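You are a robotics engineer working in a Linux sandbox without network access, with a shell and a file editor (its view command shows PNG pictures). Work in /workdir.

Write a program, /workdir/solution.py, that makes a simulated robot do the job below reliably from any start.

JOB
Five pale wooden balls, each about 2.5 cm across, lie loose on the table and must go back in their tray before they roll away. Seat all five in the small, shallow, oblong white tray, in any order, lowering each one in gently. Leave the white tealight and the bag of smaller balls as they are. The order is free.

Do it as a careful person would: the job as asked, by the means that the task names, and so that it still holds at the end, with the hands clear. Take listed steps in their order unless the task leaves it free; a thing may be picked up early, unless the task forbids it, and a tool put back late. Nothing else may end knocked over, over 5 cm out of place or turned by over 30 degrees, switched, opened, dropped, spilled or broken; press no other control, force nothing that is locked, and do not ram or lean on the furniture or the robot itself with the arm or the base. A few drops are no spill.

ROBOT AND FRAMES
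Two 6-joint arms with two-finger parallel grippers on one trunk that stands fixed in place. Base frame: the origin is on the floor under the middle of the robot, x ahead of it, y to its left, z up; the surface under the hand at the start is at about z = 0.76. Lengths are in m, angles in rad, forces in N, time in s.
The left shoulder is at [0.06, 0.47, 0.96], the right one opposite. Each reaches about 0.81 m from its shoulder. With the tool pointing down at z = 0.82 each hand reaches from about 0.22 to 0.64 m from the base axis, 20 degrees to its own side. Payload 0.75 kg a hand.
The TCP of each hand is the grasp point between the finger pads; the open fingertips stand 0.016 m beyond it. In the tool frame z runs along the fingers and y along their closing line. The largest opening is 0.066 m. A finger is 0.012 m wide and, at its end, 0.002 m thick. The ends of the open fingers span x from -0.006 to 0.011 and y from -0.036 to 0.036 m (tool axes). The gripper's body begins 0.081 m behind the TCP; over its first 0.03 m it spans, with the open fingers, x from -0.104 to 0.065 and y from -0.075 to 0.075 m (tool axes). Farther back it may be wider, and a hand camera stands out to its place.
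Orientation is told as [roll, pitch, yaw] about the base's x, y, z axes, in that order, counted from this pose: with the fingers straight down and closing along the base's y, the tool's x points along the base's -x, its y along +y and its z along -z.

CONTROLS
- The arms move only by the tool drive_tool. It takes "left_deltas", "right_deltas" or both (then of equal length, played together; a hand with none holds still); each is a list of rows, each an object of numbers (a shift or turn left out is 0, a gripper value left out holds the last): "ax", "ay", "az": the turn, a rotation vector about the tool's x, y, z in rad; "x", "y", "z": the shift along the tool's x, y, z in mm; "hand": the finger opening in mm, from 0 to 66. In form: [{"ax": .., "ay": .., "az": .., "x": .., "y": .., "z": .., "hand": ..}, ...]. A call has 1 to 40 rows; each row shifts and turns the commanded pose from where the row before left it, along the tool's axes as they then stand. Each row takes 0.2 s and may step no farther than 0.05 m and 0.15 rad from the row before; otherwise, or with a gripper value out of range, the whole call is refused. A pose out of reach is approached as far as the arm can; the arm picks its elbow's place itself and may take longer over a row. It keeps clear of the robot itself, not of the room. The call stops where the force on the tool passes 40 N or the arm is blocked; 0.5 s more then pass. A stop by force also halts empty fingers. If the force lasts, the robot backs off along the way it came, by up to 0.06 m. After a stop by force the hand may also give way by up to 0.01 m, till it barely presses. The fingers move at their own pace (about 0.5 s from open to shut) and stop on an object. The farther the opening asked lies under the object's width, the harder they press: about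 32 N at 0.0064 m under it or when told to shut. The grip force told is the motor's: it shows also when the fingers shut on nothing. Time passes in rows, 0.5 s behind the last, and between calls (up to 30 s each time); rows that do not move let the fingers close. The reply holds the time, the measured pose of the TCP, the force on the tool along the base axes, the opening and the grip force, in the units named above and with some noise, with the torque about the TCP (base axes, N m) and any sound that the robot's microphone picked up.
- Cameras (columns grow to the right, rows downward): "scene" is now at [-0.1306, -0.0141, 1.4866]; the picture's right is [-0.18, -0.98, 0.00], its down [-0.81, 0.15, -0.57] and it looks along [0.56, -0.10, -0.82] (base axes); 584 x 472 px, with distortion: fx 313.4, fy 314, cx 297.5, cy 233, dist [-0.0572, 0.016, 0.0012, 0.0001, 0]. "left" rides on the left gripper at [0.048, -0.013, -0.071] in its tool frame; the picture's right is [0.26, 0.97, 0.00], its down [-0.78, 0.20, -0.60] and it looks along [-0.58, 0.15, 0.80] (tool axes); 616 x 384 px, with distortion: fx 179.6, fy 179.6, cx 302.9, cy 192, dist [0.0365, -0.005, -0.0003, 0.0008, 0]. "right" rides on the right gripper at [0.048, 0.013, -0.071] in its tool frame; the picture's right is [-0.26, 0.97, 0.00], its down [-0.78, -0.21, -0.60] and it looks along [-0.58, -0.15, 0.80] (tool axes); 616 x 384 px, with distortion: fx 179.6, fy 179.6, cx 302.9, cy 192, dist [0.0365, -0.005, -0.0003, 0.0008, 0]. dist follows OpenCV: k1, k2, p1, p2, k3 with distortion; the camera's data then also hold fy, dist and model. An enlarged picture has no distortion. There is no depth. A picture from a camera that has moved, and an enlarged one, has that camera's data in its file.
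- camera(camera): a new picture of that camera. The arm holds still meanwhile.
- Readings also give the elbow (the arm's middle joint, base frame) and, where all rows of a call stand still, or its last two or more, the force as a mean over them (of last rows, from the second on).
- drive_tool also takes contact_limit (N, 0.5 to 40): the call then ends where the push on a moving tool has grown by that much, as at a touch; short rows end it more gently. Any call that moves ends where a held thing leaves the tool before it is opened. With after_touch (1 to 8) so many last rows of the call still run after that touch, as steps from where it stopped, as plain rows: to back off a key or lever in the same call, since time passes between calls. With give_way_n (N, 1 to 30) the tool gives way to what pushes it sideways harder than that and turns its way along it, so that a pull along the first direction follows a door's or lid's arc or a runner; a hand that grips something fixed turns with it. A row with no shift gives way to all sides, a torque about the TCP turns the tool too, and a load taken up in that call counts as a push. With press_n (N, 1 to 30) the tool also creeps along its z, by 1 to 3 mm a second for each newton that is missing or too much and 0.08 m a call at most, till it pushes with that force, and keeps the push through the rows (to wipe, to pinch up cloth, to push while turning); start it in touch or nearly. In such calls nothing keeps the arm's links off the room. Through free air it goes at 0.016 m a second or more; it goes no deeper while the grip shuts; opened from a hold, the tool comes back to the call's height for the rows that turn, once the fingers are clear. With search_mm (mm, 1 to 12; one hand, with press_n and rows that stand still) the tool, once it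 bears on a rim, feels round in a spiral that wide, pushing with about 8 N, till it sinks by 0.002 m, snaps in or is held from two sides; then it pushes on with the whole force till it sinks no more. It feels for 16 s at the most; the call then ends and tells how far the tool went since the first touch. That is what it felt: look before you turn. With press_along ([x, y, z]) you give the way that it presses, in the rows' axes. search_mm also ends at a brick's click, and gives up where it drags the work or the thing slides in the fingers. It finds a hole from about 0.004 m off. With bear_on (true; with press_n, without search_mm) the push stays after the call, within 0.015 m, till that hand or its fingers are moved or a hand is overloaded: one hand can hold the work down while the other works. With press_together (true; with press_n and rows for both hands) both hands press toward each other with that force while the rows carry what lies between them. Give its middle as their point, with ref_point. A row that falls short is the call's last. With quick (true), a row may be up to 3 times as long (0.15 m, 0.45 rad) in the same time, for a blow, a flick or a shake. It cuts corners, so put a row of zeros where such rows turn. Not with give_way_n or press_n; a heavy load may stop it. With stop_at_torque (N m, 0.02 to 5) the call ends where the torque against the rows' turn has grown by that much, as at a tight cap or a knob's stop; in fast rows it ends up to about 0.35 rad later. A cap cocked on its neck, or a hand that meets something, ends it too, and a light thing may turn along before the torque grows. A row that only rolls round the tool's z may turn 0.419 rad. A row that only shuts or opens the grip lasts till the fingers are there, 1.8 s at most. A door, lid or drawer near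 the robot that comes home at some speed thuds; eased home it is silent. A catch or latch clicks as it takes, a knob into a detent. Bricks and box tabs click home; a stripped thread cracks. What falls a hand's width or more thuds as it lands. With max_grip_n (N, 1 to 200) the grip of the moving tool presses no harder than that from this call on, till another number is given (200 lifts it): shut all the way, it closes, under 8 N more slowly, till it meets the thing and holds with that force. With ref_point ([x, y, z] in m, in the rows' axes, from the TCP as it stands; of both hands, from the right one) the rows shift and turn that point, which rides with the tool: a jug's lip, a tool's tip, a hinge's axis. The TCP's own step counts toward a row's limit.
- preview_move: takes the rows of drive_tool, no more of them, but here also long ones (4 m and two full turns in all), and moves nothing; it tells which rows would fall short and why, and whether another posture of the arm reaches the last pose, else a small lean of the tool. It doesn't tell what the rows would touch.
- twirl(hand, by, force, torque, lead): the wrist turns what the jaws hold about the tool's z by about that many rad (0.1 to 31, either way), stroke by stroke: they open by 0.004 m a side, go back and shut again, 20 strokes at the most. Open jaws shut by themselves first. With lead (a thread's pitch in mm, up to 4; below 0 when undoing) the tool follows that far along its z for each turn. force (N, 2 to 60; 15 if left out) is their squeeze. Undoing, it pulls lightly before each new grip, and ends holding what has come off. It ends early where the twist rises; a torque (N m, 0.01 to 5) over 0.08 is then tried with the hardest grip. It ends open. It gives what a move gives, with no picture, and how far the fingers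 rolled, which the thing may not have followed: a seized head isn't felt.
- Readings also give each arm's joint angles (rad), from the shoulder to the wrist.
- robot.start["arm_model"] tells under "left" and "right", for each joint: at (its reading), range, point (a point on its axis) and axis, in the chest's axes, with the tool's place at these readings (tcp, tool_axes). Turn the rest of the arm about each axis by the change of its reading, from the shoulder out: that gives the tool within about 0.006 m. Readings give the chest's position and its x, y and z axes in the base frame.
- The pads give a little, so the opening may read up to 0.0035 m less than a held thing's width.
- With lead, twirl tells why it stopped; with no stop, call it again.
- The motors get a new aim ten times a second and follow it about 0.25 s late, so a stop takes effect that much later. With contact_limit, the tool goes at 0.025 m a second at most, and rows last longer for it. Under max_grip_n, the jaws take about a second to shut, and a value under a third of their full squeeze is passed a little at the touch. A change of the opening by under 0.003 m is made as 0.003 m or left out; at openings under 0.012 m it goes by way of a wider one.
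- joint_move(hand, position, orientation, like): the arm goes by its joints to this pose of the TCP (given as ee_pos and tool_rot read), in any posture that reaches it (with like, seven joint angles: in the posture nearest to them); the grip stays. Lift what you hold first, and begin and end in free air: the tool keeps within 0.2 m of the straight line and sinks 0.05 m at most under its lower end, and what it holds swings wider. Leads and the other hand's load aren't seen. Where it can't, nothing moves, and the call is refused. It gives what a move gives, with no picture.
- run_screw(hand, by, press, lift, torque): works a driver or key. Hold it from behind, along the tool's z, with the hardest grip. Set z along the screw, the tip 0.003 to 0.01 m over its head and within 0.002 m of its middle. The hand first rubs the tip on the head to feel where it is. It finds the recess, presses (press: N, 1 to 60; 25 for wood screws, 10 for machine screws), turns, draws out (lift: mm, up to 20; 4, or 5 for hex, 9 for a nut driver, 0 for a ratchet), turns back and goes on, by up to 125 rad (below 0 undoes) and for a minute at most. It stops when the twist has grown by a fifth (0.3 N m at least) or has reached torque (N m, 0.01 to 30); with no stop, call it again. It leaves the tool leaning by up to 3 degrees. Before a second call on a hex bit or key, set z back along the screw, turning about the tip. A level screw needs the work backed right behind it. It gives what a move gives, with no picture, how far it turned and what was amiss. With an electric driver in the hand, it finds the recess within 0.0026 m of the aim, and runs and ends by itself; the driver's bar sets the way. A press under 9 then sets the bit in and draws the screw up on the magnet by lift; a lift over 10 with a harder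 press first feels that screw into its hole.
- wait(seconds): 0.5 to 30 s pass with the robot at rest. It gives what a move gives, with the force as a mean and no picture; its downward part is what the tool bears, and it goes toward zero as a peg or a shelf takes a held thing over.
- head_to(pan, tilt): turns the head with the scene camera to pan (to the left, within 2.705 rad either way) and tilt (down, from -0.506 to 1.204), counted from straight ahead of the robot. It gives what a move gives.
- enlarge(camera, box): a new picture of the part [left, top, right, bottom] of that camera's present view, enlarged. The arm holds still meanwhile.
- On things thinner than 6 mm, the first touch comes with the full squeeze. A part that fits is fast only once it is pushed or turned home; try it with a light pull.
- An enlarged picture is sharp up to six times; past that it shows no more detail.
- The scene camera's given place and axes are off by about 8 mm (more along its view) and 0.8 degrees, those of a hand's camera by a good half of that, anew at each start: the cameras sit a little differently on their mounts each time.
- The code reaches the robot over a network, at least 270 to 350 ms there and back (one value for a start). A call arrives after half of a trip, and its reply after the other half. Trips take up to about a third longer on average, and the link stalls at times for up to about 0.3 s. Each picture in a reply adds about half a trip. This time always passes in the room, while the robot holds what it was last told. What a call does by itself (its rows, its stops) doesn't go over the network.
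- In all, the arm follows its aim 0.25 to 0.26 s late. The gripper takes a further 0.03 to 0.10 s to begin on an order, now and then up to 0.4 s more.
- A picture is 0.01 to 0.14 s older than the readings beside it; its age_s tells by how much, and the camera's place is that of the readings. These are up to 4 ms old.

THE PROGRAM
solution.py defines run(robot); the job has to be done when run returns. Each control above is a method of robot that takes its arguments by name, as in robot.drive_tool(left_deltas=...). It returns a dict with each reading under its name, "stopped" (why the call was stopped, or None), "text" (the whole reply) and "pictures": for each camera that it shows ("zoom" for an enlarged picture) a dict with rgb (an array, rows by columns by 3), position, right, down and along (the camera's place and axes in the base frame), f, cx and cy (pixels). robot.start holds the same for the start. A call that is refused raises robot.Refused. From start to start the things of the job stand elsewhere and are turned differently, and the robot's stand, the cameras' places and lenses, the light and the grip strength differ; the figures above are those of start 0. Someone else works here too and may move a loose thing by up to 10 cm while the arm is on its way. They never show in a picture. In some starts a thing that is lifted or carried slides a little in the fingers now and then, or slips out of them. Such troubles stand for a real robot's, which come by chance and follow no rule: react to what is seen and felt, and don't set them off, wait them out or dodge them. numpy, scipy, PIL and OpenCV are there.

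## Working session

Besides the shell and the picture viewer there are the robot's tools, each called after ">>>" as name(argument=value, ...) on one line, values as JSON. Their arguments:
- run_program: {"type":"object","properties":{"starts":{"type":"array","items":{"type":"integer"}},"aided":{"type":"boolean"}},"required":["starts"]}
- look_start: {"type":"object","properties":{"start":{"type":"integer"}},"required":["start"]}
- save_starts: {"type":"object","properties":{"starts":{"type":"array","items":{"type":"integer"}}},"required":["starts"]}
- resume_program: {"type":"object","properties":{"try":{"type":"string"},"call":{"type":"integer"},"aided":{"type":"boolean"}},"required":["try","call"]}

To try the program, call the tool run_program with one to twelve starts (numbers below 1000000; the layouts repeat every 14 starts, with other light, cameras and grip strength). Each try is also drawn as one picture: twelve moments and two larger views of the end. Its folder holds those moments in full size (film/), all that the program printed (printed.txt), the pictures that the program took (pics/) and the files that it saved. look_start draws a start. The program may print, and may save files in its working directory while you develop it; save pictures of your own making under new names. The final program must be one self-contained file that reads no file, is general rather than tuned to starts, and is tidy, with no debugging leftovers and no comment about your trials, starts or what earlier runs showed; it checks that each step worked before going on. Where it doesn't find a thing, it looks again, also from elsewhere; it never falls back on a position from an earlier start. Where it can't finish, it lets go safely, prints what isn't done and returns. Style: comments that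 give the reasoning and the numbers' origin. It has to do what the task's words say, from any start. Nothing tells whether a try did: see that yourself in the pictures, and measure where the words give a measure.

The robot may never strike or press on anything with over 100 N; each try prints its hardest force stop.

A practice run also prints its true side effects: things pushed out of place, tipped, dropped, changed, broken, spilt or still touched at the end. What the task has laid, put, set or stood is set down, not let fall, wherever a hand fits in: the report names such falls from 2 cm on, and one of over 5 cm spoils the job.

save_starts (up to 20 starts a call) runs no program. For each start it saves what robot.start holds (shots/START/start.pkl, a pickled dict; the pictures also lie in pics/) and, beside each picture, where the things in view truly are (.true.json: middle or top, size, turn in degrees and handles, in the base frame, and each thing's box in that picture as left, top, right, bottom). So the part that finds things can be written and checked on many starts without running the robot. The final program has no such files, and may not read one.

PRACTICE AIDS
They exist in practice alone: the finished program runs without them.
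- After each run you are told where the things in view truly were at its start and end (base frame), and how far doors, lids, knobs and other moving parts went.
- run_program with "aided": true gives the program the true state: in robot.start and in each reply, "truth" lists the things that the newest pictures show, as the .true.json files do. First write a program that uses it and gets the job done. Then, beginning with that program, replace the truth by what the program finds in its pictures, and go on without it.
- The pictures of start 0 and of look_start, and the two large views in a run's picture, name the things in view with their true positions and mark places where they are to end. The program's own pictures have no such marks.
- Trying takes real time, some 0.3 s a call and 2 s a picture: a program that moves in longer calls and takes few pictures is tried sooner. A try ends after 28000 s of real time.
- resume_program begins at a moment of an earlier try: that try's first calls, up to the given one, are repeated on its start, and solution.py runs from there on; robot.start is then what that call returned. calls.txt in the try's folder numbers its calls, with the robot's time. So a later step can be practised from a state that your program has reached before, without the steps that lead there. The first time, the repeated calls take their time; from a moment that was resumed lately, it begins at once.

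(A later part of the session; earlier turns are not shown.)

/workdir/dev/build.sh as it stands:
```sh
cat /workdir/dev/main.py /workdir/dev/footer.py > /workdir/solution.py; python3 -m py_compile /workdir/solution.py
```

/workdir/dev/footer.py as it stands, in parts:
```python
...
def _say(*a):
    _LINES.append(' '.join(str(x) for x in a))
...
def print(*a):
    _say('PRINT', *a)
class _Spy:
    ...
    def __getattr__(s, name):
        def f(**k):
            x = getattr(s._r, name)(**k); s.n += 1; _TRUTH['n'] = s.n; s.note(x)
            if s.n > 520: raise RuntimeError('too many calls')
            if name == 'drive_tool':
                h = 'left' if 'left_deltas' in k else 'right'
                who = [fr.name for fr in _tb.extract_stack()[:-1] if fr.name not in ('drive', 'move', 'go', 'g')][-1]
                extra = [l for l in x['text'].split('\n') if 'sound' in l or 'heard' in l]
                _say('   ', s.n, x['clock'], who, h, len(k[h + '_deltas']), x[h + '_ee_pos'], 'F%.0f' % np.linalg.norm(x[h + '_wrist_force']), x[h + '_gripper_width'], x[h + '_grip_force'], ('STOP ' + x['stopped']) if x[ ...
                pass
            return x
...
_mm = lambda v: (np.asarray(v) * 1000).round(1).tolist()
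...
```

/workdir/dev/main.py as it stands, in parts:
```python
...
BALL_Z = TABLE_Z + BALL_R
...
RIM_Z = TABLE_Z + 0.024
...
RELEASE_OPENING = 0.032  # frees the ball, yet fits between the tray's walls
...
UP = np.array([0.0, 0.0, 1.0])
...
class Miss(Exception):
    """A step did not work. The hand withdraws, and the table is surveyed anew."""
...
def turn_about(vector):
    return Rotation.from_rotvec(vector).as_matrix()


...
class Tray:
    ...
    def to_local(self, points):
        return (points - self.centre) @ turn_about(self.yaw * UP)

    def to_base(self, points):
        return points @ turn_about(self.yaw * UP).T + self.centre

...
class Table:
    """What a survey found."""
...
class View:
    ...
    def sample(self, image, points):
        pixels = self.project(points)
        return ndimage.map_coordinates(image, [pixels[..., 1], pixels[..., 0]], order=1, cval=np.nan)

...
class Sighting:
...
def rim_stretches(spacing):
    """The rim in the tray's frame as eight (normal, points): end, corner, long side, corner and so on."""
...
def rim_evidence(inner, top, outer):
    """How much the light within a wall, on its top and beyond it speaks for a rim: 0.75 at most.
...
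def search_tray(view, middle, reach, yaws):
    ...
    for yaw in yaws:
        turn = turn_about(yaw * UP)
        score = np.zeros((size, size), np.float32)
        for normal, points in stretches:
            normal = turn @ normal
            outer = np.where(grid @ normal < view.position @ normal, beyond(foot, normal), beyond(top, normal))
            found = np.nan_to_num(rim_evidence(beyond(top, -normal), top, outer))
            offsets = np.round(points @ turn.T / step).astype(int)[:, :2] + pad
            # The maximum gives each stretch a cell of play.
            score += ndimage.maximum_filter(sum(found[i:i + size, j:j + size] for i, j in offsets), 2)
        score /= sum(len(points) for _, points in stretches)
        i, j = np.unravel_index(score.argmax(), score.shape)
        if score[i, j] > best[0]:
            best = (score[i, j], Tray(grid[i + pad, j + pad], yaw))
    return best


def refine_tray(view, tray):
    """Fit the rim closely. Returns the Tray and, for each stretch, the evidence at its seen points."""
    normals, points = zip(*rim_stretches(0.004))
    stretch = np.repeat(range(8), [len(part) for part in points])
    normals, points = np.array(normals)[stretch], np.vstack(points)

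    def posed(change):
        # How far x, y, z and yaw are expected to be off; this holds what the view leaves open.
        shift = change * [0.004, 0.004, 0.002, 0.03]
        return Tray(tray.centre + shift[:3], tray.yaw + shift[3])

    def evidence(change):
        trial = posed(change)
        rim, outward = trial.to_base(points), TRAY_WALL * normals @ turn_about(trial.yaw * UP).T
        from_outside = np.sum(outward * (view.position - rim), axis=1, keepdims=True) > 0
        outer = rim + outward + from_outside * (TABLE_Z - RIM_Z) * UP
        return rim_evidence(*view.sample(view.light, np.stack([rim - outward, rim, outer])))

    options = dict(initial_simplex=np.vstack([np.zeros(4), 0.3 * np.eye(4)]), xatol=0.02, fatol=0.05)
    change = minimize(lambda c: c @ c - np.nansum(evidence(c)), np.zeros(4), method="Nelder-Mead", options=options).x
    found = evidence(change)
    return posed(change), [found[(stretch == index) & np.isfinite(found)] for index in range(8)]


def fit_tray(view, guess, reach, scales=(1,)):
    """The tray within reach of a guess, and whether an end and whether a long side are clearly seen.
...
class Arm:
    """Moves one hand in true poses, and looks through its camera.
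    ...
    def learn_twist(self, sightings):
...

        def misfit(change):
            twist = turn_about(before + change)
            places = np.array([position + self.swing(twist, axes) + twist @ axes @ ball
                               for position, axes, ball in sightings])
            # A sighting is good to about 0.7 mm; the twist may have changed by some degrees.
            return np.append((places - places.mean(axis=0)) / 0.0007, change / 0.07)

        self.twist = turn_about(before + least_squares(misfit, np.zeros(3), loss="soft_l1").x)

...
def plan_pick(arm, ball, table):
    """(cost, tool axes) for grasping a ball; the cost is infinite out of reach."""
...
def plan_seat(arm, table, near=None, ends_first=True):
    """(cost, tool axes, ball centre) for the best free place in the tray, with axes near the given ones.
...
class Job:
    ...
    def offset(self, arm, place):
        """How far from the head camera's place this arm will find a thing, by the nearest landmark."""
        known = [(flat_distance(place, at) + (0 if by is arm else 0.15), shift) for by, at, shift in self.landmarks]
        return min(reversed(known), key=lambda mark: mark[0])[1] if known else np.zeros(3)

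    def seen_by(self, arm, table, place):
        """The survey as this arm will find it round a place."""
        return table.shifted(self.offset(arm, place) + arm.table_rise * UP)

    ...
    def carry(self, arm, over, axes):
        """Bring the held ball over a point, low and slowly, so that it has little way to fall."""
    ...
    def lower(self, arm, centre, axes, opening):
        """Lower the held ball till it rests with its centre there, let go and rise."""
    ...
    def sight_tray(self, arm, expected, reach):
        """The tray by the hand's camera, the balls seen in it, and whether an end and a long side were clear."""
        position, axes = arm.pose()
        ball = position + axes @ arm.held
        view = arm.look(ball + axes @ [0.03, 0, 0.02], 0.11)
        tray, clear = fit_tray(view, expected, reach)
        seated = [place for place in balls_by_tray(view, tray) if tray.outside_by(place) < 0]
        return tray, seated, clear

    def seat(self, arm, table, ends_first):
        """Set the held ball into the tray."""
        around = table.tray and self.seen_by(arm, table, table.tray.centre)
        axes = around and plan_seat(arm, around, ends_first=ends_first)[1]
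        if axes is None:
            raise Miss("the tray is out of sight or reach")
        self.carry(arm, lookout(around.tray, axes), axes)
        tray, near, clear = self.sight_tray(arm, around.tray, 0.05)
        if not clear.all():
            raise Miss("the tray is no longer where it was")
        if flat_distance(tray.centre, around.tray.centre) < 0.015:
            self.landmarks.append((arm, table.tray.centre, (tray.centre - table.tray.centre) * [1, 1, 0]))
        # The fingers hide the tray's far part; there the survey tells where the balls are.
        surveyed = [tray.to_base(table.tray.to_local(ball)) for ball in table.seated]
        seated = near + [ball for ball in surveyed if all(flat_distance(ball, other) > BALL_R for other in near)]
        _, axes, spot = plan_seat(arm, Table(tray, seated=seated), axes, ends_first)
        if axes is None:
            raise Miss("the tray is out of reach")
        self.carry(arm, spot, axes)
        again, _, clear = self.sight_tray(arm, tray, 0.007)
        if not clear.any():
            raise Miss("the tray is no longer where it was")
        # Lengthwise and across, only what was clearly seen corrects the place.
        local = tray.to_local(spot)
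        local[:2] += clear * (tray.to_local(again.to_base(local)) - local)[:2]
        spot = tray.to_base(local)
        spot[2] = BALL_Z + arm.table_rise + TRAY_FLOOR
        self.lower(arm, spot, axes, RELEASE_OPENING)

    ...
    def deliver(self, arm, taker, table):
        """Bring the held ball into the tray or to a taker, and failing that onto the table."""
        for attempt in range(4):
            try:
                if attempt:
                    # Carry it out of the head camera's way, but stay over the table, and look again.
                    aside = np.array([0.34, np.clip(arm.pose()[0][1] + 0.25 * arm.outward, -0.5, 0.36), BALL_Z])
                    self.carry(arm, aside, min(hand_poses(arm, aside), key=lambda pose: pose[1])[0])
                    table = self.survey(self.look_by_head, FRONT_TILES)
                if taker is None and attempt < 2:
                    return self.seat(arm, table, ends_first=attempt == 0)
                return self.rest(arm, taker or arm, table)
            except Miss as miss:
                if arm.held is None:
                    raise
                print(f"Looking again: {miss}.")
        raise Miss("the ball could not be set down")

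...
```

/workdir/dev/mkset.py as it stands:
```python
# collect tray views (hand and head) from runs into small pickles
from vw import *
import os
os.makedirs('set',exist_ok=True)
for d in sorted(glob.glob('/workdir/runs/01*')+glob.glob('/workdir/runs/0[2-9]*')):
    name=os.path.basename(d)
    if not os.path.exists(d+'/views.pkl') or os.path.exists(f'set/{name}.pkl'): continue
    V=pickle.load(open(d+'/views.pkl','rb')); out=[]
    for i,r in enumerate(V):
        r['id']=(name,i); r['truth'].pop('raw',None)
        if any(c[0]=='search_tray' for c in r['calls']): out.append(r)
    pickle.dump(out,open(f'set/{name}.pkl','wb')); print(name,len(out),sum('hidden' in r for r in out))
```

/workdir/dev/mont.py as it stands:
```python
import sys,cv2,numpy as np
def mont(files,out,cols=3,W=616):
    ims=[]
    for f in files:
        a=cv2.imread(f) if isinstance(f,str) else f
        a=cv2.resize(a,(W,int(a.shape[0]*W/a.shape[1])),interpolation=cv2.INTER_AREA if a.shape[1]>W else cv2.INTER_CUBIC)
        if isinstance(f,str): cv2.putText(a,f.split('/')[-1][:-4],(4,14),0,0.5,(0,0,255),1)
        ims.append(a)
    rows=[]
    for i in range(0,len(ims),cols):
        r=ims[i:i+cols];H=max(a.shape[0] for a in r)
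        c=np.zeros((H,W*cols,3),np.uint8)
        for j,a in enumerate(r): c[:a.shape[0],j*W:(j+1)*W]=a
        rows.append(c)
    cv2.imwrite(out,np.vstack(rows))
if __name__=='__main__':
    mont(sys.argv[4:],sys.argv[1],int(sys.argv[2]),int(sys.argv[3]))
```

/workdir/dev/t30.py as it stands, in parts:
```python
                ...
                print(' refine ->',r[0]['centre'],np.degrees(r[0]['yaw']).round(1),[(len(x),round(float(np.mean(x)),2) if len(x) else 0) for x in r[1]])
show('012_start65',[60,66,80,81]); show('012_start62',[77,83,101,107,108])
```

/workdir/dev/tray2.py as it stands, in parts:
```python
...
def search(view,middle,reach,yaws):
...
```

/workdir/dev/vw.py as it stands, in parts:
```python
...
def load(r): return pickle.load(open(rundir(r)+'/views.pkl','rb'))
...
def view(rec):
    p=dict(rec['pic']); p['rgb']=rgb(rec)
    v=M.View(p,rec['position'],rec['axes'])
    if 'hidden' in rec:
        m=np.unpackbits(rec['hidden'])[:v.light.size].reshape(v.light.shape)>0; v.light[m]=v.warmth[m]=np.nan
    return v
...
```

```bash
cd /workdir/dev && python3 mkset.py && cat > t31.py <<'EOF'
import sys
from vw import *
def ev(view,trial):
    normals, points = zip(*M.rim_stretches(0.004))
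    stretch = np.repeat(range(8), [len(part) for part in points])
    normals, points = np.array(normals)[stretch], np.vstack(points)
    rim, outward = trial.to_base(points), M.TRAY_WALL * normals @ M.turn_about(trial.yaw * M.UP).T
    from_outside = np.sum(outward * (view.position - rim), axis=1, keepdims=True) > 0
    outer = rim + outward + from_outside * (M.TABLE_Z - M.RIM_Z) * M.UP
    L=view.sample(view.light, np.stack([rim - outward, rim, outer]))
    f=M.rim_evidence(*L)
    return [ (np.isfinite(f[stretch==i]).sum(), np.nansum(f[stretch==i])) for i in range(8)], L, stretch
for run,i,c,yaw in (('012_start65',60,[0.4173,-0.05,0.7846],89.7),('012_start62',77,[0.4218,-0.0817,0.7829],8.3),('012_start62',107,[0.4218,-0.0817,0.7829],8.3)):
    v=view(load(run)[i]); t=M.Tray(np.array(c),np.radians(yaw)); print(run,i,'cam local',t.to_local(v.position))
    for d in range(-16,9,1):
        tt=M.Tray(t.to_base(np.array([d/1000,0,0])),t.yaw)
        e,L,st=ev(v,tt); print(d,round(sum(x[1] for x in e),1),' '.join(f'{n}:{s:.1f}' for n,s in e), np.nanmean(L[:,st==0],1).round(2), np.nanmean(L[:,st==4],1).round(2))
EOF
python3 t31.py 2>/dev/null
```

```text
012_start20 40 10
012_start32 40 10
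012_start60 40 10
012_start61 40 10
012_start62 63 13
012_start63 45 10
012_start64 45 10
012_start65 46 11
012_start65 60 cam local [0.0802 0.0674 0.0772]
-16 -0.4 10:0.1 2:-0.5 2:1.5 0:0.0 0:0.0 0:0.0 19:-1.5 0:0.0 [4.84 4.83 4.71] [nan nan nan]
-15 0.0 10:0.3 2:-0.4 2:1.5 0:0.0 0:0.0 0:0.0 19:-1.4 0:0.0 [4.82 4.8  4.69] [nan nan nan]
-14 -0.2 12:-0.3 2:0.2 2:1.5 0:0.0 0:0.0 0:0.0 19:-1.5 0:0.0 [4.83 4.8  4.67] [nan nan nan]
-13 0.8 12:0.2 2:0.2 2:1.5 0:0.0 0:0.0 0:0.0 18:-1.2 0:0.0 [4.8  4.8  4.66] [nan nan nan]
-12 1.1 13:0.1 2:0.3 3:2.2 0:0.0 0:0.0 0:0.0 19:-1.5 0:0.0 [4.8  4.79 4.64] [nan nan nan]
-11 1.4 14:0.5 2:0.0 3:2.2 0:0.0 0:0.0 0:0.0 19:-1.4 0:0.0 [4.8  4.79 4.61] [nan nan nan]
-10 1.7 15:1.1 2:-0.1 3:2.2 0:0.0 0:0.0 0:0.0 19:-1.5 0:0.0 [4.79 4.79 4.59] [nan nan nan]
-9 1.4 15:1.1 2:-0.1 3:2.2 0:0.0 0:0.0 1:-0.3 18:-1.2 1:-0.5 [4.79 4.79 4.56] [nan nan nan]
-8 2.3 15:1.2 2:-0.2 4:3.0 0:0.0 0:0.0 1:-0.3 18:-1.1 1:-0.2 [4.79 4.78 4.41] [nan nan nan]
-7 1.9 15:0.6 2:-0.3 4:2.9 0:0.0 0:0.0 1:-0.3 18:-1.1 1:-0.1 [4.79 4.76 4.25] [nan nan nan]
-6 1.0 15:0.5 2:-0.3 4:3.0 0:0.0 0:0.0 1:-0.2 18:-1.3 1:-0.7 [4.78 4.72 4.21] [nan nan nan]
-5 0.2 15:-0.8 2:-0.2 4:2.9 0:0.0 0:0.0 1:-0.1 17:-1.0 2:-0.8 [4.76 4.68 4.29] [nan nan nan]
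-4 -0.4 15:-2.2 2:-0.3 5:3.7 0:0.0 0:0.0 1:0.0 17:-1.0 2:-0.5 [4.72 4.65 4.47] [nan nan nan]
-3 -15.8 15:-17.4 2:-0.3 5:3.7 0:0.0 0:0.0 1:0.0 17:-1.0 2:-0.8 [4.68 4.46 5.08] [nan nan nan]
-2 -17.3 15:-18.1 2:-0.3 5:3.7 0:0.0 0:0.0 1:-0.0 17:-1.3 2:-1.3 [4.65 4.28 5.2 ] [nan nan nan]
-1 -16.3 15:-17.3 2:0.5 5:3.7 0:0.0 0:0.0 2:-0.2 17:-1.6 2:-1.4 [4.46 4.26 5.13] [nan nan nan]
0 0.6 15:-2.3 2:1.4 6:4.4 0:0.0 0:0.0 2:-0.4 17:-1.6 2:-0.9 [4.28 4.51 4.93] [nan nan nan]
1 14.6 15:11.1 2:1.4 6:4.4 0:0.0 0:0.0 2:-0.7 17:-1.7 2:-0.0 [4.26 5.17 4.84] [nan nan nan]
2 13.3 15:10.9 2:0.8 6:4.4 0:0.0 0:0.0 2:-0.7 17:-2.0 2:-0.0 [4.51 5.13 4.87] [nan nan nan]
3 -8.3 15:-9.0 2:-0.3 6:4.4 0:0.0 0:0.0 2:-0.6 17:-2.4 2:-0.3 [5.17 4.94 4.9 ] [5.05  nan  nan]
4 -9.6 15:-10.4 2:-1.3 7:4.9 0:0.0 0:0.0 2:-0.5 17:-2.3 2:-0.1 [5.13 4.91 4.92] [5.03  nan  nan]
5 -4.0 15:-4.7 2:-1.2 7:4.9 0:0.0 0:0.0 2:-0.4 17:-2.2 2:-0.4 [4.94 4.93 4.96] [5.01 5.05  nan]
6 -0.6 15:-1.8 2:-0.5 7:4.7 0:0.0 0:0.0 2:-0.3 17:-2.3 2:-0.4 [4.91 4.96 4.98] [5.   5.03  nan]
7 -4.1 15:-3.4 2:-1.3 7:4.4 0:0.0 1:-0.3 2:-0.3 17:-2.7 2:-0.5 [4.93 4.98 5.02] [5.   5.01 5.05]
8 -2.6 15:-2.1 2:-1.6 8:4.9 0:0.0 1:-0.3 2:-0.3 17:-2.6 2:-0.5 [4.96 5.01 5.03] [4.98 5.   5.03]
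012_start62 77 cam local [-0.03    0.0814  0.0823]
-16 6.4 10:-2.2 2:-0.8 26:13.4 0:0.0 0:0.0 1:-0.2 12:-3.8 0:0.0 [5.23 5.19 5.18] [nan nan nan]
-15 4.7 11:-2.9 2:-1.1 26:13.0 0:0.0 0:0.0 1:-0.3 12:-4.1 0:0.0 [5.2  5.18 5.2 ] [5.54  nan  nan]
-14 4.9 11:-2.7 2:-1.2 26:12.8 0:0.0 0:0.0 2:-0.3 12:-3.7 0:0.0 [5.19 5.18 5.18] [5.56  nan  nan]
-13 6.0 11:-2.2 2:-1.2 26:13.2 0:0.0 0:0.0 2:-0.4 12:-3.5 0:0.0 [5.18 5.2  5.18] [5.57 5.54  nan]
-12 5.5 11:-3.0 2:-1.1 27:13.5 0:0.0 0:0.0 2:-0.3 11:-3.6 0:0.0 [5.18 5.18 5.18] [5.57 5.56  nan]
-11 5.0 11:-2.5 2:-1.3 27:13.2 0:0.0 1:-0.2 2:-0.2 11:-3.9 0:0.0 [5.2  5.18 5.15] [5.57 5.57 5.54]
-10 4.7 11:-2.8 2:-1.4 27:13.0 0:0.0 2:-0.4 2:-0.2 11:-3.5 0:0.0 [5.18 5.18 5.14] [5.57 5.57 5.56]
-9 4.1 11:-3.3 2:-1.3 27:13.3 0:0.0 3:-0.7 2:-0.5 11:-3.4 0:0.0 [5.18 5.15 5.14] [5.57 5.57 5.57]
-8 3.8 11:-3.5 2:-1.2 28:13.5 0:0.0 4:-1.0 2:-0.6 10:-3.4 0:0.0 [5.18 5.14 5.14] [5.57 5.57 5.57]
-7 2.9 11:-4.1 2:-1.0 28:12.8 0:0.0 5:-1.2 2:0.0 10:-3.7 0:0.0 [5.15 5.14 5.16] [5.57 5.57 5.57]
-6 2.4 11:-3.7 2:-1.1 28:12.4 0:0.0 6:-1.5 2:-0.1 10:-3.7 0:0.0 [5.14 5.14 5.18] [5.57 5.57 5.57]
-5 2.3 11:-3.0 2:-1.1 28:12.7 0:0.0 7:-2.0 2:-0.9 10:-3.3 0:0.0 [5.14 5.16 5.2 ] [5.57 5.57 5.57]
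-4 5.6 12:-2.8 2:-1.2 29:12.8 0:0.0 8:-0.2 2:0.0 9:-3.0 0:0.0 [5.14 5.18 5.21] [5.52 5.57 5.57]
-3 6.2 12:-3.4 2:-1.2 29:12.0 0:0.0 9:2.4 2:-0.4 9:-3.1 0:0.0 [5.16 5.2  5.24] [5.23 5.57 5.57]
-2 2.7 12:-4.3 2:-1.1 29:11.5 0:0.0 10:0.5 2:-0.8 9:-3.2 0:0.0 [5.18 5.21 5.28] [5.15 5.52 5.57]
-1 -1.2 12:-4.7 2:-0.7 29:11.8 0:0.0 11:-4.2 2:-0.3 9:-3.1 0:0.0 [5.2  5.24 5.35] [5.1  5.23 5.57]
0 -0.4 12:-3.8 2:-0.4 30:11.9 0:0.0 12:-4.9 2:-0.4 8:-2.8 0:0.0 [5.21 5.28 5.41] [5.02 5.15 5.52]
1 2.6 12:-2.2 2:-0.3 30:11.0 0:0.0 12:-2.5 2:-0.5 8:-2.9 0:0.0 [5.24 5.35 5.44] [4.95 5.1  5.23]
2 3.8 12:-1.1 2:-0.3 30:10.7 0:0.0 13:-2.2 2:-0.4 8:-2.9 0:0.0 [5.28 5.41 5.45] [4.88 5.02 5.15]
3 2.8 12:-0.8 2:-0.6 30:11.1 0:0.0 14:-3.6 2:-0.5 8:-2.7 0:0.0 [5.35 5.44 5.46] [4.81 4.95 5.1 ]
4 1.9 12:-1.9 2:-0.6 31:11.3 0:0.0 15:-4.0 2:-0.5 7:-2.5 0:0.0 [5.41 5.45 5.46] [4.74 4.88 5.02]
5 0.2 12:-2.8 2:-0.6 31:10.6 0:0.0 15:-4.0 2:-0.5 7:-2.6 0:0.0 [5.44 5.46 5.47] [4.66 4.81 4.95]
6 -0.1 12:-2.9 2:-0.5 31:10.2 0:0.0 15:-4.1 2:-0.2 7:-2.6 0:0.0 [5.45 5.46 5.47] [4.6  4.74 4.88]
7 -1.9 12:-3.0 2:-0.6 31:10.5 0:0.0 15:-6.1 2:-0.3 7:-2.4 0:0.0 [5.46 5.47 5.48] [4.6  4.66 4.81]
8 -5.0 12:-2.9 2:-0.5 32:10.9 0:0.0 15:-9.6 2:-0.7 6:-2.2 0:0.0 [5.46 5.47 5.48] [4.62 4.6  4.74]
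012_start62 107 cam local [-0.0298  0.0817  0.0815]
-16 12.0 10:-2.4 2:-0.1 27:18.0 0:0.0 0:0.0 1:-0.3 12:-3.2 0:0.0 [5.04 5.03 5.03] [nan nan nan]
-15 11.7 10:-3.6 2:-0.1 27:18.0 0:0.0 0:0.0 1:-0.2 12:-2.4 0:0.0 [5.05 5.02 5.05] [nan nan nan]
-14 11.9 10:-3.1 2:-0.1 27:18.0 0:0.0 0:0.0 1:-0.2 11:-2.6 0:0.0 [5.03 5.03 5.08] [5.36  nan  nan]
-13 12.9 10:-2.0 2:0.0 28:18.6 0:0.0 0:0.0 2:-0.4 11:-3.3 0:0.0 [5.02 5.05 5.07] [5.41  nan  nan]
-12 13.5 10:-2.1 2:0.3 28:18.7 0:0.0 0:0.0 2:-0.4 11:-3.0 0:0.0 [5.03 5.08 5.02] [5.43 5.36  nan]
-11 14.2 10:-2.2 2:0.3 28:18.8 0:0.0 0:0.0 2:-0.4 11:-2.2 0:0.0 [5.05 5.07 5.02] [5.44 5.41  nan]
-10 13.2 10:-2.4 2:0.0 28:18.7 0:0.0 1:-0.2 2:-0.5 10:-2.4 0:0.0 [5.08 5.02 5.03] [5.44 5.43 5.36]
-9 13.4 10:-1.8 2:-0.1 29:19.3 0:0.0 2:-0.5 2:-0.4 10:-3.0 0:0.0 [5.07 5.02 5.02] [5.45 5.44 5.41]
-8 13.4 11:-2.0 2:-0.1 29:19.4 0:0.0 3:-0.8 2:-0.3 10:-2.8 0:0.0 [5.02 5.03 5.01] [5.45 5.44 5.43]
-7 13.2 11:-2.9 2:-0.1 29:19.4 0:0.0 4:-1.0 2:-0.3 10:-1.9 0:0.0 [5.02 5.02 4.99] [5.45 5.45 5.44]
-6 12.3 11:-2.6 2:-0.1 29:19.2 0:0.0 5:-1.1 2:-0.9 9:-2.3 0:0.0 [5.03 5.01 4.96] [5.45 5.45 5.44]
-5 12.0 11:-2.5 2:-0.2 30:19.8 0:0.0 6:-1.1 2:-1.2 9:-2.9 0:0.0 [5.02 4.99 4.94] [5.44 5.45 5.45]
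-4 11.8 11:-3.8 2:-0.3 30:19.9 0:0.0 7:-1.4 2:0.1 9:-2.6 0:0.0 [5.01 4.96 4.96] [5.43 5.45 5.45]
-3 10.7 11:-4.5 2:-0.3 30:19.9 0:0.0 8:-1.9 2:-0.2 9:-2.2 0:0.0 [4.99 4.94 4.98] [5.43 5.44 5.45]
-2 6.5 11:-4.2 2:-0.2 30:19.7 0:0.0 9:-5.7 2:-1.1 8:-2.0 0:0.0 [4.96 4.96 5.  ] [5.52 5.43 5.45]
-1 15.9 11:-3.2 2:-0.2 31:20.3 0:0.0 10:1.2 2:-0.0 8:-2.2 0:0.0 [4.94 4.98 5.02] [5.26 5.43 5.44]
0 21.7 11:-2.5 2:-0.2 31:20.3 0:0.0 11:6.0 2:0.1 8:-2.1 0:0.0 [4.96 5.   5.02] [5.   5.52 5.43]
1 12.9 11:-2.5 2:-0.1 31:20.3 0:0.0 12:-2.4 2:-0.5 8:-1.9 0:0.0 [4.98 5.02 5.04] [4.95 5.26 5.43]
2 8.8 11:-3.2 2:-0.1 31:20.1 0:0.0 13:-5.9 2:-0.7 7:-1.5 0:0.0 [5.   5.02 5.07] [4.91 5.   5.52]
3 8.2 11:-4.3 2:-0.1 32:20.7 0:0.0 14:-5.4 2:-0.8 7:-1.8 0:0.0 [5.02 5.04 5.11] [4.84 4.95 5.26]
4 10.4 12:-5.0 2:-0.0 32:20.7 0:0.0 15:-2.5 2:-0.9 7:-1.8 0:0.0 [5.02 5.07 5.17] [4.77 4.91 5.  ]
5 12.6 12:-3.1 2:0.3 32:20.6 0:0.0 15:-3.1 2:-0.2 7:-1.9 0:0.0 [5.04 5.11 5.23] [4.68 4.84 4.95]
6 13.8 12:-1.4 2:0.3 32:20.4 0:0.0 15:-3.6 2:-0.4 6:-1.5 0:0.0 [5.07 5.17 5.26] [4.61 4.77 4.91]
7 13.5 12:-1.5 2:-0.0 33:20.9 0:0.0 15:-3.6 2:-0.6 6:-1.6 0:0.0 [5.11 5.23 5.27] [4.53 4.68 4.84]
8 12.7 12:-1.7 2:-0.8 33:20.9 0:0.0 15:-3.7 2:-0.5 6:-1.6 0:0.0 [5.17 5.26 5.28] [4.44 4.61 4.77]
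```

```bash
cd /workdir && python3 - <<'EOF'
p='dev/main.py'
s=open(p).read()

def sub(a,b,n=1):
    global s
    assert s.count(a)==n,(a,s.count(a))
    s=s.replace(a,b)

sub('''            # The maximum gives each stretch a cell of play.
''','''            # The maximum gives each stretch a cell of play, toward lower x and y.
''')
sub('''Tray(grid[i + pad, j + pad], yaw))''','''Tray(grid[i + pad, j + pad] - [step / 2, step / 2, 0], yaw))''')
sub('''    options = dict(initial_simplex=np.vstack([np.zeros(4), 0.3 * np.eye(4)]), xatol=0.02, fatol=0.05)
    change = minimize(lambda c: c @ c - np.nansum(evidence(c)), np.zeros(4), method="Nelder-Mead", options=options).x
''','''    def misfit(change):
        return change @ change - np.nansum(evidence(change))

    # The best fit is only as wide as the wall is thick, so begin at the best place within 1 mm.
    change = min((np.array([x, y, 0, 0]) / 4 for x in (-1, 0, 1) for y in (-1, 0, 1)), key=misfit)
    options = dict(initial_simplex=change + np.vstack([np.zeros(4), 0.3 * np.eye(4)]), xatol=0.02, fatol=0.05)
    change = minimize(misfit, change, method="Nelder-Mead", options=options).x
''')
sub('''        tray, clear = fit_tray(view, expected, reach)
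        seated = [place''','''        tray, clear = fit_tray(view, expected, reach)
        # Lengthwise and across, only what was clearly seen corrects the expected place.
        doubtful = (tray.to_local(ball) - expected.to_local(ball)) * np.append(~clear, 0)
        tray = Tray(tray.to_base(doubtful), tray.yaw)
        seated = [place''')
sub('''    def seat(self, arm, table, ends_first):
        """Set the held ball into the tray."""
        around = table.tray and self.seen_by(arm, table, table.tray.centre)
        axes = around and plan_seat(arm, around, ends_first=ends_first)[1]
''','''    def seat(self, arm, table, retry):
        """Set the held ball into the tray.

        A retry follows a fresh survey and aims at the tray's middle, so it can do with less
        of the rim in view.
        """
        around = table.tray and self.seen_by(arm, table, table.tray.centre)
        axes = around and plan_seat(arm, around, ends_first=not retry)[1]
''')
sub('''        if not clear.all():
            raise Miss("the tray is no longer where it was")
''','''        if not (clear.any() if retry else clear.all()):
            raise Miss("the tray is not clearly seen where it was")
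''')
sub('''plan_seat(arm, Table(tray, seated=seated), axes, ends_first)''','''plan_seat(arm, Table(tray, seated=seated), axes, ends_first=not retry)''')
sub('''        if not clear.any():
            raise Miss("the tray is no longer where it was")
        # Lengthwise and across, only what was clearly seen corrects the place.
        local = tray.to_local(spot)
        local[:2] += clear * (tray.to_local(again.to_base(local)) - local)[:2]
        spot = tray.to_base(local)
''','''        if not clear.any():
            raise Miss("the tray is not clearly seen where it was")
        spot = again.to_base(tray.to_local(spot))
''')
sub('''self.seat(arm, table, ends_first=attempt == 0)''','''self.seat(arm, table, retry=attempt > 0)''')
open(p,'w').write(s)
EOF
cd dev && timeout 570 python3 t27.py 012_ 2>/dev/null
```

```text
012_start20 [-9.4  4. ] [0.8 0.6] ([-2, 6],) ([0, 6],) ([-1, 7],) ([-2, 6],) ([5, 5],)
012_start32 [ 0.1 -3.9] [1.3 1. ] ([-2, 0],) ([0, 0],) ([0, -2],) ([0, 0],) ([-2, -2],)
012_start60 [-3.6  4. ] [1. 1.] ([-3, 0],) ([-1, 0],) ([-1, 0],) ([1, 0],) ([0, -2],)
012_start61 [18.3 -0.2] [0.5 0.5] ([-3, 2],) ([0, -1],) ([-1, 5],) ([2, -6],) ([2, -6],)
012_start62 [ 19.8 -12.3] [0.5 0.6] ([-2, 6],) ([0, 3],) ([0, 7],) ([0, 4],) ([25, 6], 77, array([False,  True])) ([24, 6], 83, array([False,  True])) ([1, 6], 101, array([False,  True])) ([7, 7],)
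012_start63 [10.   3.5] [0.7 0.4] ([-1, 1],) ([0, 0],) ([0, -1],) ([0, 0],) ([0, -1],)
012_start64 [-17.4   7.9] [0.4 0.7] ([-2, -5],) ([-5, 0],) ([-5, 0],) ([-4, -1],) ([-7, 1],)
012_start65 [ 6.1 -8.6] [0.3 0.7] ([-5, -1],) ([-6, -3],) ([-5, -2],) ([-3, -1],) ([-1, -2],) ([-2, -2],)
30.45322585105896
```

```bash
cd /workdir/dev && timeout 570 python3 t27.py 010_ 011_ 2>/dev/null; cat ../runs/01*/log.txt | grep '^sight_tray' | python3 -c "
import sys,re,numpy as np
L=[l for l in sys.stdin if 'True  True' in l]
d=np.array([np.hypot(*map(float,re.search(r'vs expected \[([-\d.]+), ([-\d.]+)',l).groups())) for l in L])
print(len(d),np.percentile(d,[50,90,95,99,100]))"
```

```text
010_start30 [-18.1  -5.8] [0.9 0.3] ([-1, 0],) ([-1, 0],) ([-1, 1],) ([-1, -1],) ([0, 0],)
010_start31 [-17.3  -2.7] [0.9 1. ] ([-5, -2],) ([-7, -2],) ([1, -1],) ([1, -6],) ([0, -4],)
010_start42 [-16.8  -6.3] [1.  0.8] ([-1, 0],) ([-1, 0],) ([-3, -1],) ([-1, 0],) ([-3, 0],)
010_start52 [-5.  -9.3] [1.  0.6] ([0, -2],) ([-1, -3],) ([0, -5],) ([1, -3],) ([2, -5],) ([1, -3],)
010_start57 [ 0.4 -4.4] [0.8 0.5] ([1, -1],) ([0, -1],) ([0, -1],) ([0, -2],) ([0, 1],)
010_start7 [ 8.7 -5. ] [0.6 0.4] ([0, 0],) ([0, 0],) ([-1, 0],) ([-1, 0],) ([0, -2],)
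011_start11 [-16.9  -6.9] [0.9 0.6] ([-1, -2],) ([-2, -2],) ([-2, -3],) ([1, -4],) ([4, -3],)
011_start16 [-17.9  12.2] [0.8 0.7] ([-1, 0],) ([0, 0],) ([-1, -1],) ([-2, -2],) ([-1, -2],) ([-1, -1],)
011_start19 [14.   2.4] [0.8 0.6] ([-1, 2],) ([2, -4],) ([0, -6],) ([-2, -8],) ([-2, 5],)
011_start23 [ 5.3 -9.6] [0.9 0.9] ([-6, -2],) ([-2, -1],) ([-5, -3],) ([-4, -2],) ([0, -3],)
011_start25 [8.8 4.5] [0.6 0.6] ([-1, -2],) ([-2, -2],) ([-2, -2],) ([0, -4],) ([1, -3],)
011_start27 [ 6.  -1.8] [0.7 0.5] ([-1, -4],) ([-1, -4],) ([-5, -1],) ([-6, -2],) ([-5, -1],) ([-4, -4],)
011_start38 [-8.5  8.9] [0.6 0.9] ([0, -2],) ([0, -2],) ([1, -3],) ([1, -3],) ([1, -2],)
011_start40 [11.5  5.4] [1.1 1.1] ([0, 0],) ([1, 0],) ([0, 1],) ([2, -4],) ([-3, -5],)
011_start41 [ 4.8 -1.8] [0.9 0.7] ([-2, -2],) ([-5, -1],) ([-5, -1],) ([-6, -3],) ([-5, -3],) ([-2, -5],)
011_start50 [  6.8 -22.1] [0.8 1. ] ([-4, -5],) ([-5, 0],) ([-6, 0],) ([-5, 0],) ([-4, -1],) ([-4, 0],) ([-4, -1],) ([-4, 0],) ([-4, 0],) ([-5, 0],) ([-5, 0],) ([-2, -1],) ([-3, 0],)
68.00916600227356
228 [ 2.04571813  5.10259919  6.41386944 16.10394204 18.76645944]
```

```bash
cd /workdir/dev && sed -i 's/if s.n > 520/if s.n > 1100/' footer.py && cat > fault1.py <<'EOF'

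# ======================= development only: injected faults =======================
_rng = np.random.default_rng()
_N = dict(move=-1)
_pick0, _deliver0, _drive0, _carry0 = Job.pick, Job.deliver, Arm.drive, Job.carry
PLAN = ['wall', 'drop', 'ballmoved', 'traymoved', 'tealight', 'droprim', 'pair']
def _now(): return PLAN[_N['move']] if 0 <= _N['move'] < len(PLAN) else None
def _shift():
    a = _rng.uniform(0, 2 * np.pi); return _rng.uniform(0.02, 0.1) * np.array([np.cos(a), np.sin(a), 0])
def g(self, arm, place, table):
    _N['move'] += 1; _N['done'] = False
    _say('FAULT move', _N['move'], _now(), _TRUTH.get('balls'))
    if _now() == 'ballmoved':
        d = _shift(); _say('FAULT shift', _mm(d)); place += d
    return _pick0(self, arm, place, table)
Job.pick = g
def _put(self, arm, table, spots):
    for spot in spots:
        axes = plan_pick(arm, spot, table)[1]
        if axes is not None and spot[0] > 0.27:
            spot = spot + self.offset(arm, spot) + arm.table_rise * UP
            _say('FAULT put at', _mm(spot))
            self.carry(arm, spot, axes); self.lower(arm, spot, axes, RELEASE_OPENING); return True
def g(self, arm, taker, table):
    k = _now()
    if k == 'wall':
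        n = [np.array(v) for v in ([_rng.uniform(-0.05, 0.05), 0.0375 + 0.0145, BALL_Z - RIM_Z], [_rng.uniform(-0.05, 0.05), -0.0375 - 0.0145, BALL_Z - RIM_Z], [0.075 + 0.0145, 0, BALL_Z - RIM_Z], [-0.075 - 0.0145, 0, BALL_Z - RIM_Z])]
        if _put(self, arm, table, sorted((table.tray.to_base(v) for v in n), key=lambda p: -p[0])): return
    if k == 'tealight' and table.tealight is not None:
        if _put(self, arm, table, [np.array([*(table.tealight[:2] + 0.034 * np.array([np.cos(a), np.sin(a)])), BALL_Z]) for a in (0, 1.2, -1.2)]): return
    if k == 'pair' and table.loose:
        if _put(self, arm, table, [b + 0.027 * np.array([np.cos(a), np.sin(a), 0]) for b in table.loose for a in [_rng.uniform(0, 6.28)]]): return
    if k == 'traymoved':
        d = _shift(); _say('FAULT tray shift', _mm(d))
        table.tray = Tray(table.tray.centre + d, table.tray.yaw + _rng.uniform(-0.2, 0.2)); table.seated = [b + d for b in table.seated]
    return _deliver0(self, arm, taker, table)
Job.deliver = g
def g(self, rows, **o):
    if _now() in ('drop', 'droprim') and not _N['done'] and self.held is not None and len(rows) >= 10 and any(f.name == 'carry' for f in _tb.extract_stack()):
        _N['done'] = True
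        k = max(0, len(rows) // 2 - 2 if _now() == 'drop' else len(rows) - 6)
        rows = [dict(r) for r in rows[:k + 4]]; rows[k]['hand'] = 36
        _say('FAULT drop at row', k)
        _drive0(self, rows); self.held = np.array([0.002, 0, 0.006]); _say('FAULT dropped', self.reply[self.side + '_ee_pos'])
        return 'the held thing left the tool'
    return _drive0(self, rows, **o)
Arm.drive = g
EOF
cat main.py footer.py fault1.py > ../solution.py && python3 -m py_compile ../solution.py && rm -rf ../runs/*/pics && echo ok
```

```text
ok
```

>>> run_program(starts=[66,67,68,69], aided=true)

```text
start 66: the program ran to its end; ended at 786 s after 460 calls; force stops 0; side effects: none; picture: runs/013_start66/film.png
truly, at the start (base frame, m): large wooden ball middle [0.362, 0.252, 0.772], turned 140.0 degrees; ball tray middle [0.399, 0.138, 0.772], turned -53.0 degrees; large wooden ball middle [0.423, 0.297, 0.772], turned -159.0 degrees; large wooden ball middle [0.488, -0.114, 0.772], turned -177.0 degrees; large wooden ball middle [0.366, -0.173, 0.772], turned 112.0 degrees; large wooden ball middle [0.295, -0.013, 0.772], turned 144.0 degrees; tealight middle [0.285, -0.098, 0.768], turned -90.0 degrees; flared bowl middle [0.64, -0.11, 0.807], turned -90.0 degrees; ribbed bowl middle [0.638, 0.102, 0.804], turned -90.0 degrees; black can trigger middle [0.721, 0.013, 0.96], turned to -0.0 degrees (shut 0.0, open 17.0); black spray paint can middle [0.726, -0.017, 0.874], turned -81.0 degrees; bag of wooden balls middle [0.646, 0.123, 0.776], its own corners [[0.58, 0.08, 0.774], [0.643, 0.045, 0.77], [0.707, 0.153, 0.802], [0.643, 0.189, 0.805]], 86% lying open
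truly, at the end (base frame, m): large wooden ball middle [0.433, 0.095, 0.776], turned 93.0 degrees; ball tray middle [0.398, 0.139, 0.772], turned -53.0 degrees; large wooden ball middle [0.37, 0.177, 0.776], turned -170.0 degrees; large wooden ball middle [0.368, 0.146, 0.776], turned 125.0 degrees; large wooden ball middle [0.41, 0.109, 0.776], turned -177.0 degrees; large wooden ball middle [0.437, 0.119, 0.776], turned -128.0 degrees; round wooden plaque middle [0.55, -0.65, 0.766], turned -70.0 degrees; turntable plate middle [0.628, -0.442, 0.782], turned to 0.0 degrees (shut 0.0, open 360.0); sanding block middle [0.545, -0.785, 0.775], turned -15.0 degrees
truly, parts that move: black can trigger turns from 0 (shut) to 17 (open) degrees: -0 at the start, -0 to -0 on the way, -0 at the end; turntable plate turns from 0 (shut) to 360 (open) degrees: 0 at the start, 0 to 0 on the way, 0 at the end; wire stand turns from 0 (shut) to 60 (open) degrees: -0 at the start, -0 to -0 on the way, -0 at the end
Trying again: the ball slipped out of the fingers.
Trying again: the ball is no longer where it was.
Looking again: the tray is not clearly seen where it was.
Trying again: the ball slipped out of the fingers.
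All five balls lie in the tray.

start 67: the program ran to its end; ended at 555 s after 339 calls; force stops 0; side effects: none; picture: runs/013_start67/film.png
truly, at the start (base frame, m): large wooden ball middle [0.435, 0.075, 0.772], turned 28.0 degrees; ball tray middle [0.4, -0.06, 0.772], turned 8.0 degrees; large wooden ball middle [0.434, 0.166, 0.772], turned 165.0 degrees; large wooden ball middle [0.463, -0.211, 0.772], turned -150.0 degrees; large wooden ball middle [0.323, -0.319, 0.772], turned 156.0 degrees; large wooden ball middle [0.278, 0.01, 0.772], turned 60.0 degrees; tealight middle [0.365, -0.14, 0.768], turned -90.0 degrees; black can trigger middle [0.721, 0.113, 0.96], turned to -0.0 degrees (shut 0.0, open 17.0); ribbed bowl middle [0.638, 0.202, 0.804], turned -90.0 degrees; flared bowl middle [0.64, -0.01, 0.807], turned -90.0 degrees; bag of wooden balls middle [0.646, 0.222, 0.776], its own corners [[0.58, 0.18, 0.774], [0.643, 0.145, 0.77], [0.707, 0.253, 0.802], [0.643, 0.289, 0.805]], 86% lying open; black spray paint can middle [0.726, 0.082, 0.874], turned -81.0 degrees
truly, at the end (base frame, m): large wooden ball middle [0.436, -0.07, 0.776], turned -27.0 degrees; ball tray middle [0.397, -0.069, 0.772], turned 9.0 degrees; large wooden ball middle [0.43, -0.043, 0.776], turned 179.0 degrees; large wooden ball middle [0.351, -0.069, 0.776], turned -176.0 degrees; large wooden ball middle [0.394, -0.071, 0.776], turned 129.0 degrees; large wooden ball middle [0.363, -0.094, 0.776], turned 88.0 degrees; round wooden plaque middle [0.55, -0.55, 0.766], turned -70.0 degrees; sanding block middle [0.545, -0.685, 0.775], turned -15.0 degrees; turntable plate middle [0.628, -0.342, 0.782], turned to 0.0 degrees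 (shut 0.0, open 360.0); tealight middle [0.365, -0.14, 0.768], turned -90.0 degrees; outlet switch middle [0.672, -0.611, 0.798], turned to 14.0 degrees (shut -14.0, open 14.0)
truly, parts that move: black can trigger turns from 0 (shut) to 17 (open) degrees: -0 at the start, -0 to -0 on the way, -0 at the end; turntable plate turns from 0 (shut) to 360 (open) degrees: 0 at the start, 0 to 0 on the way, 0 at the end; outlet switch turns from -14 (shut) to 14 (open) degrees: 14 at the start, 14 to 14 on the way, 14 at the end; wire stand turns from 0 (shut) to 60 (open) degrees: -0 at the start, -0 to -0 on the way, -0 at the end; glue gun trigger turns from 0 (shut) to 18 (open) degrees: -0 at the start, -0 to -0 on the way, -0 at the end; loaded glue stick slides from 0 (shut) to 100 (open) mm: 30 at the start, 30 to 30 on the way, 30 at the end
Trying again: the ball slipped out of the fingers.
Trying again: the ball is no longer where it was.
Trying again: the ball slipped out of the fingers.
Looking again: something is in the way under the ball.
All five balls lie in the tray.

start 68: the program ran to its end; ended at 931 s after 514 calls; force stops 0; side effects: none; picture: runs/013_start68/film.png
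truly, at the start (base frame, m): large wooden ball middle [0.372, 0.192, 0.772], turned -123.0 degrees; ball tray middle [0.437, 0.065, 0.772], turned -67.0 degrees; large wooden ball middle [0.278, 0.083, 0.772], turned 123.0 degrees; large wooden ball middle [0.39, -0.3, 0.772], turned 144.0 degrees; large wooden ball middle [0.343, -0.198, 0.772], turned -14.0 degrees; large wooden ball middle [0.29, -0.01, 0.772], turned -176.0 degrees; tealight middle [0.285, -0.125, 0.768], turned -90.0 degrees; flared bowl middle [0.64, -0.11, 0.807], turned -90.0 degrees; black can trigger middle [0.721, 0.013, 0.96], turned to -0.0 degrees (shut 0.0, open 17.0); black spray paint can middle [0.726, -0.017, 0.874], turned -81.0 degrees; ribbed bowl middle [0.638, 0.102, 0.804], turned -90.0 degrees
truly, at the end (base frame, m): large wooden ball middle [0.495, 0.067, 0.772], turned -63.0 degrees; ball tray middle [0.434, 0.075, 0.772], turned -66.0 degrees; large wooden ball middle [0.418, 0.133, 0.776], turned -176.0 degrees; large wooden ball middle [0.438, 0.091, 0.776], turned 141.0 degrees; large wooden ball middle [0.414, 0.083, 0.776], turned -14.0 degrees; large wooden ball middle [0.444, 0.035, 0.776], turned -180.0 degrees; round wooden plaque middle [0.55, -0.65, 0.766], turned -70.0 degrees; turntable plate middle [0.628, -0.442, 0.782], turned to 0.0 degrees (shut 0.0, open 360.0); tealight middle [0.282, -0.125, 0.768], turned -90.0 degrees; sanding block middle [0.545, -0.785, 0.775], turned -15.0 degrees
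truly, parts that move: black can trigger turns from 0 (shut) to 17 (open) degrees: -0 at the start, -0 to -0 on the way, -0 at the end; turntable plate turns from 0 (shut) to 360 (open) degrees: 0 at the start, 0 to 0 on the way, 0 at the end; wire stand turns from 0 (shut) to 60 (open) degrees: -0 at the start, -0 to -0 on the way, -0 at the end; loaded glue stick slides from 0 (shut) to 100 (open) mm: 30 at the start, 30 to 30 on the way, 30 at the end; outlet switch turns from -14 (shut) to 14 (open) degrees: 14 at the start, 14 to 14 on the way, 14 at the end
Trying again: the ball slipped out of the fingers.
Trying again: the ball has been moved.
Trying again: the ball is no longer where it was.
Trying again: the ball is no longer where it was.
Looking again: the tray is not clearly seen where it was.
Trying again: the ball has been moved.
Trying again: the ball is no longer where it was.
Trying again: the ball is no longer where it was.
Trying again: the ball has been moved.
Trying again: the ball is no longer where it was.
Not done: 4 of the five balls are seen in the tray, and 1 on the table could not be moved there.

start 69: the program ran to its end; ended at 657 s after 395 calls; force stops 0; side effects: none; picture: runs/013_start69/film.png
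truly, at the start (base frame, m): large wooden ball middle [0.382, 0.183, 0.772], turned 93.0 degrees; ball tray middle [0.435, -0.036, 0.772], turned 100.0 degrees; large wooden ball middle [0.41, 0.238, 0.772], turned 73.0 degrees; large wooden ball middle [0.449, -0.317, 0.772], turned 50.0 degrees; large wooden ball middle [0.318, -0.139, 0.772], turned 142.0 degrees; large wooden ball middle [0.345, -0.017, 0.772], turned 106.0 degrees; tealight middle [0.316, -0.19, 0.768], turned -90.0 degrees; ribbed bowl middle [0.638, 0.152, 0.804], turned -90.0 degrees; flared bowl middle [0.64, -0.06, 0.807], turned -90.0 degrees; bag of wooden balls middle [0.646, 0.172, 0.776], its own corners [[0.58, 0.13, 0.774], [0.643, 0.095, 0.77], [0.707, 0.203, 0.802], [0.643, 0.239, 0.805]], 86% lying open; black can trigger middle [0.721, 0.063, 0.96], turned to -0.0 degrees (shut 0.0, open 17.0); black spray paint can middle [0.726, 0.032, 0.874], turned -81.0 degrees; turntable plate middle [0.628, -0.392, 0.782], turned to 0.0 degrees (shut 0.0, open 360.0)
truly, at the end (base frame, m): large wooden ball middle [0.434, -0.034, 0.776], turned 83.0 degrees; ball tray middle [0.434, -0.032, 0.772], turned 99.0 degrees; large wooden ball middle [0.412, -0.004, 0.776], turned 76.0 degrees; large wooden ball middle [0.447, -0.08, 0.776], turned 149.0 degrees; large wooden ball middle [0.422, -0.07, 0.776], turned 96.0 degrees; large wooden ball middle [0.435, 0.013, 0.776], turned 178.0 degrees; round wooden plaque middle [0.55, -0.6, 0.766], turned -70.0 degrees; tealight middle [0.316, -0.19, 0.768], turned -90.0 degrees; turntable plate middle [0.628, -0.392, 0.782], turned to 0.0 degrees (shut 0.0, open 360.0); sanding block middle [0.545, -0.735, 0.775], turned -15.0 degrees
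truly, parts that move: black can trigger turns from 0 (shut) to 17 (open) degrees: -0 at the start, -0 to -0 on the way, -0 at the end; turntable plate turns from 0 (shut) to 360 (open) degrees: 0 at the start, 0 to 0 on the way, 0 at the end; wire stand turns from 0 (shut) to 60 (open) degrees: -0 at the start, -0 to -0 on the way, -0 at the end; glue gun trigger turns from 0 (shut) to 18 (open) degrees: -0 at the start, -0 to -0 on the way, -0 at the end; outlet switch turns from -14 (shut) to 14 (open) degrees: 14 at the start, 14 to 14 on the way, 14 at the end; loaded glue stick slides from 0 (shut) to 100 (open) mm: 30 at the start, 30 to 30 on the way, 30 at the end
Trying again: the ball slipped out of the fingers.
Trying again: the ball has been moved.
Looking again: the tray is not clearly seen where it was.
Trying again: the ball slipped out of the fingers.
Trying again: the ball has been moved.
All five balls lie in the tray.
```

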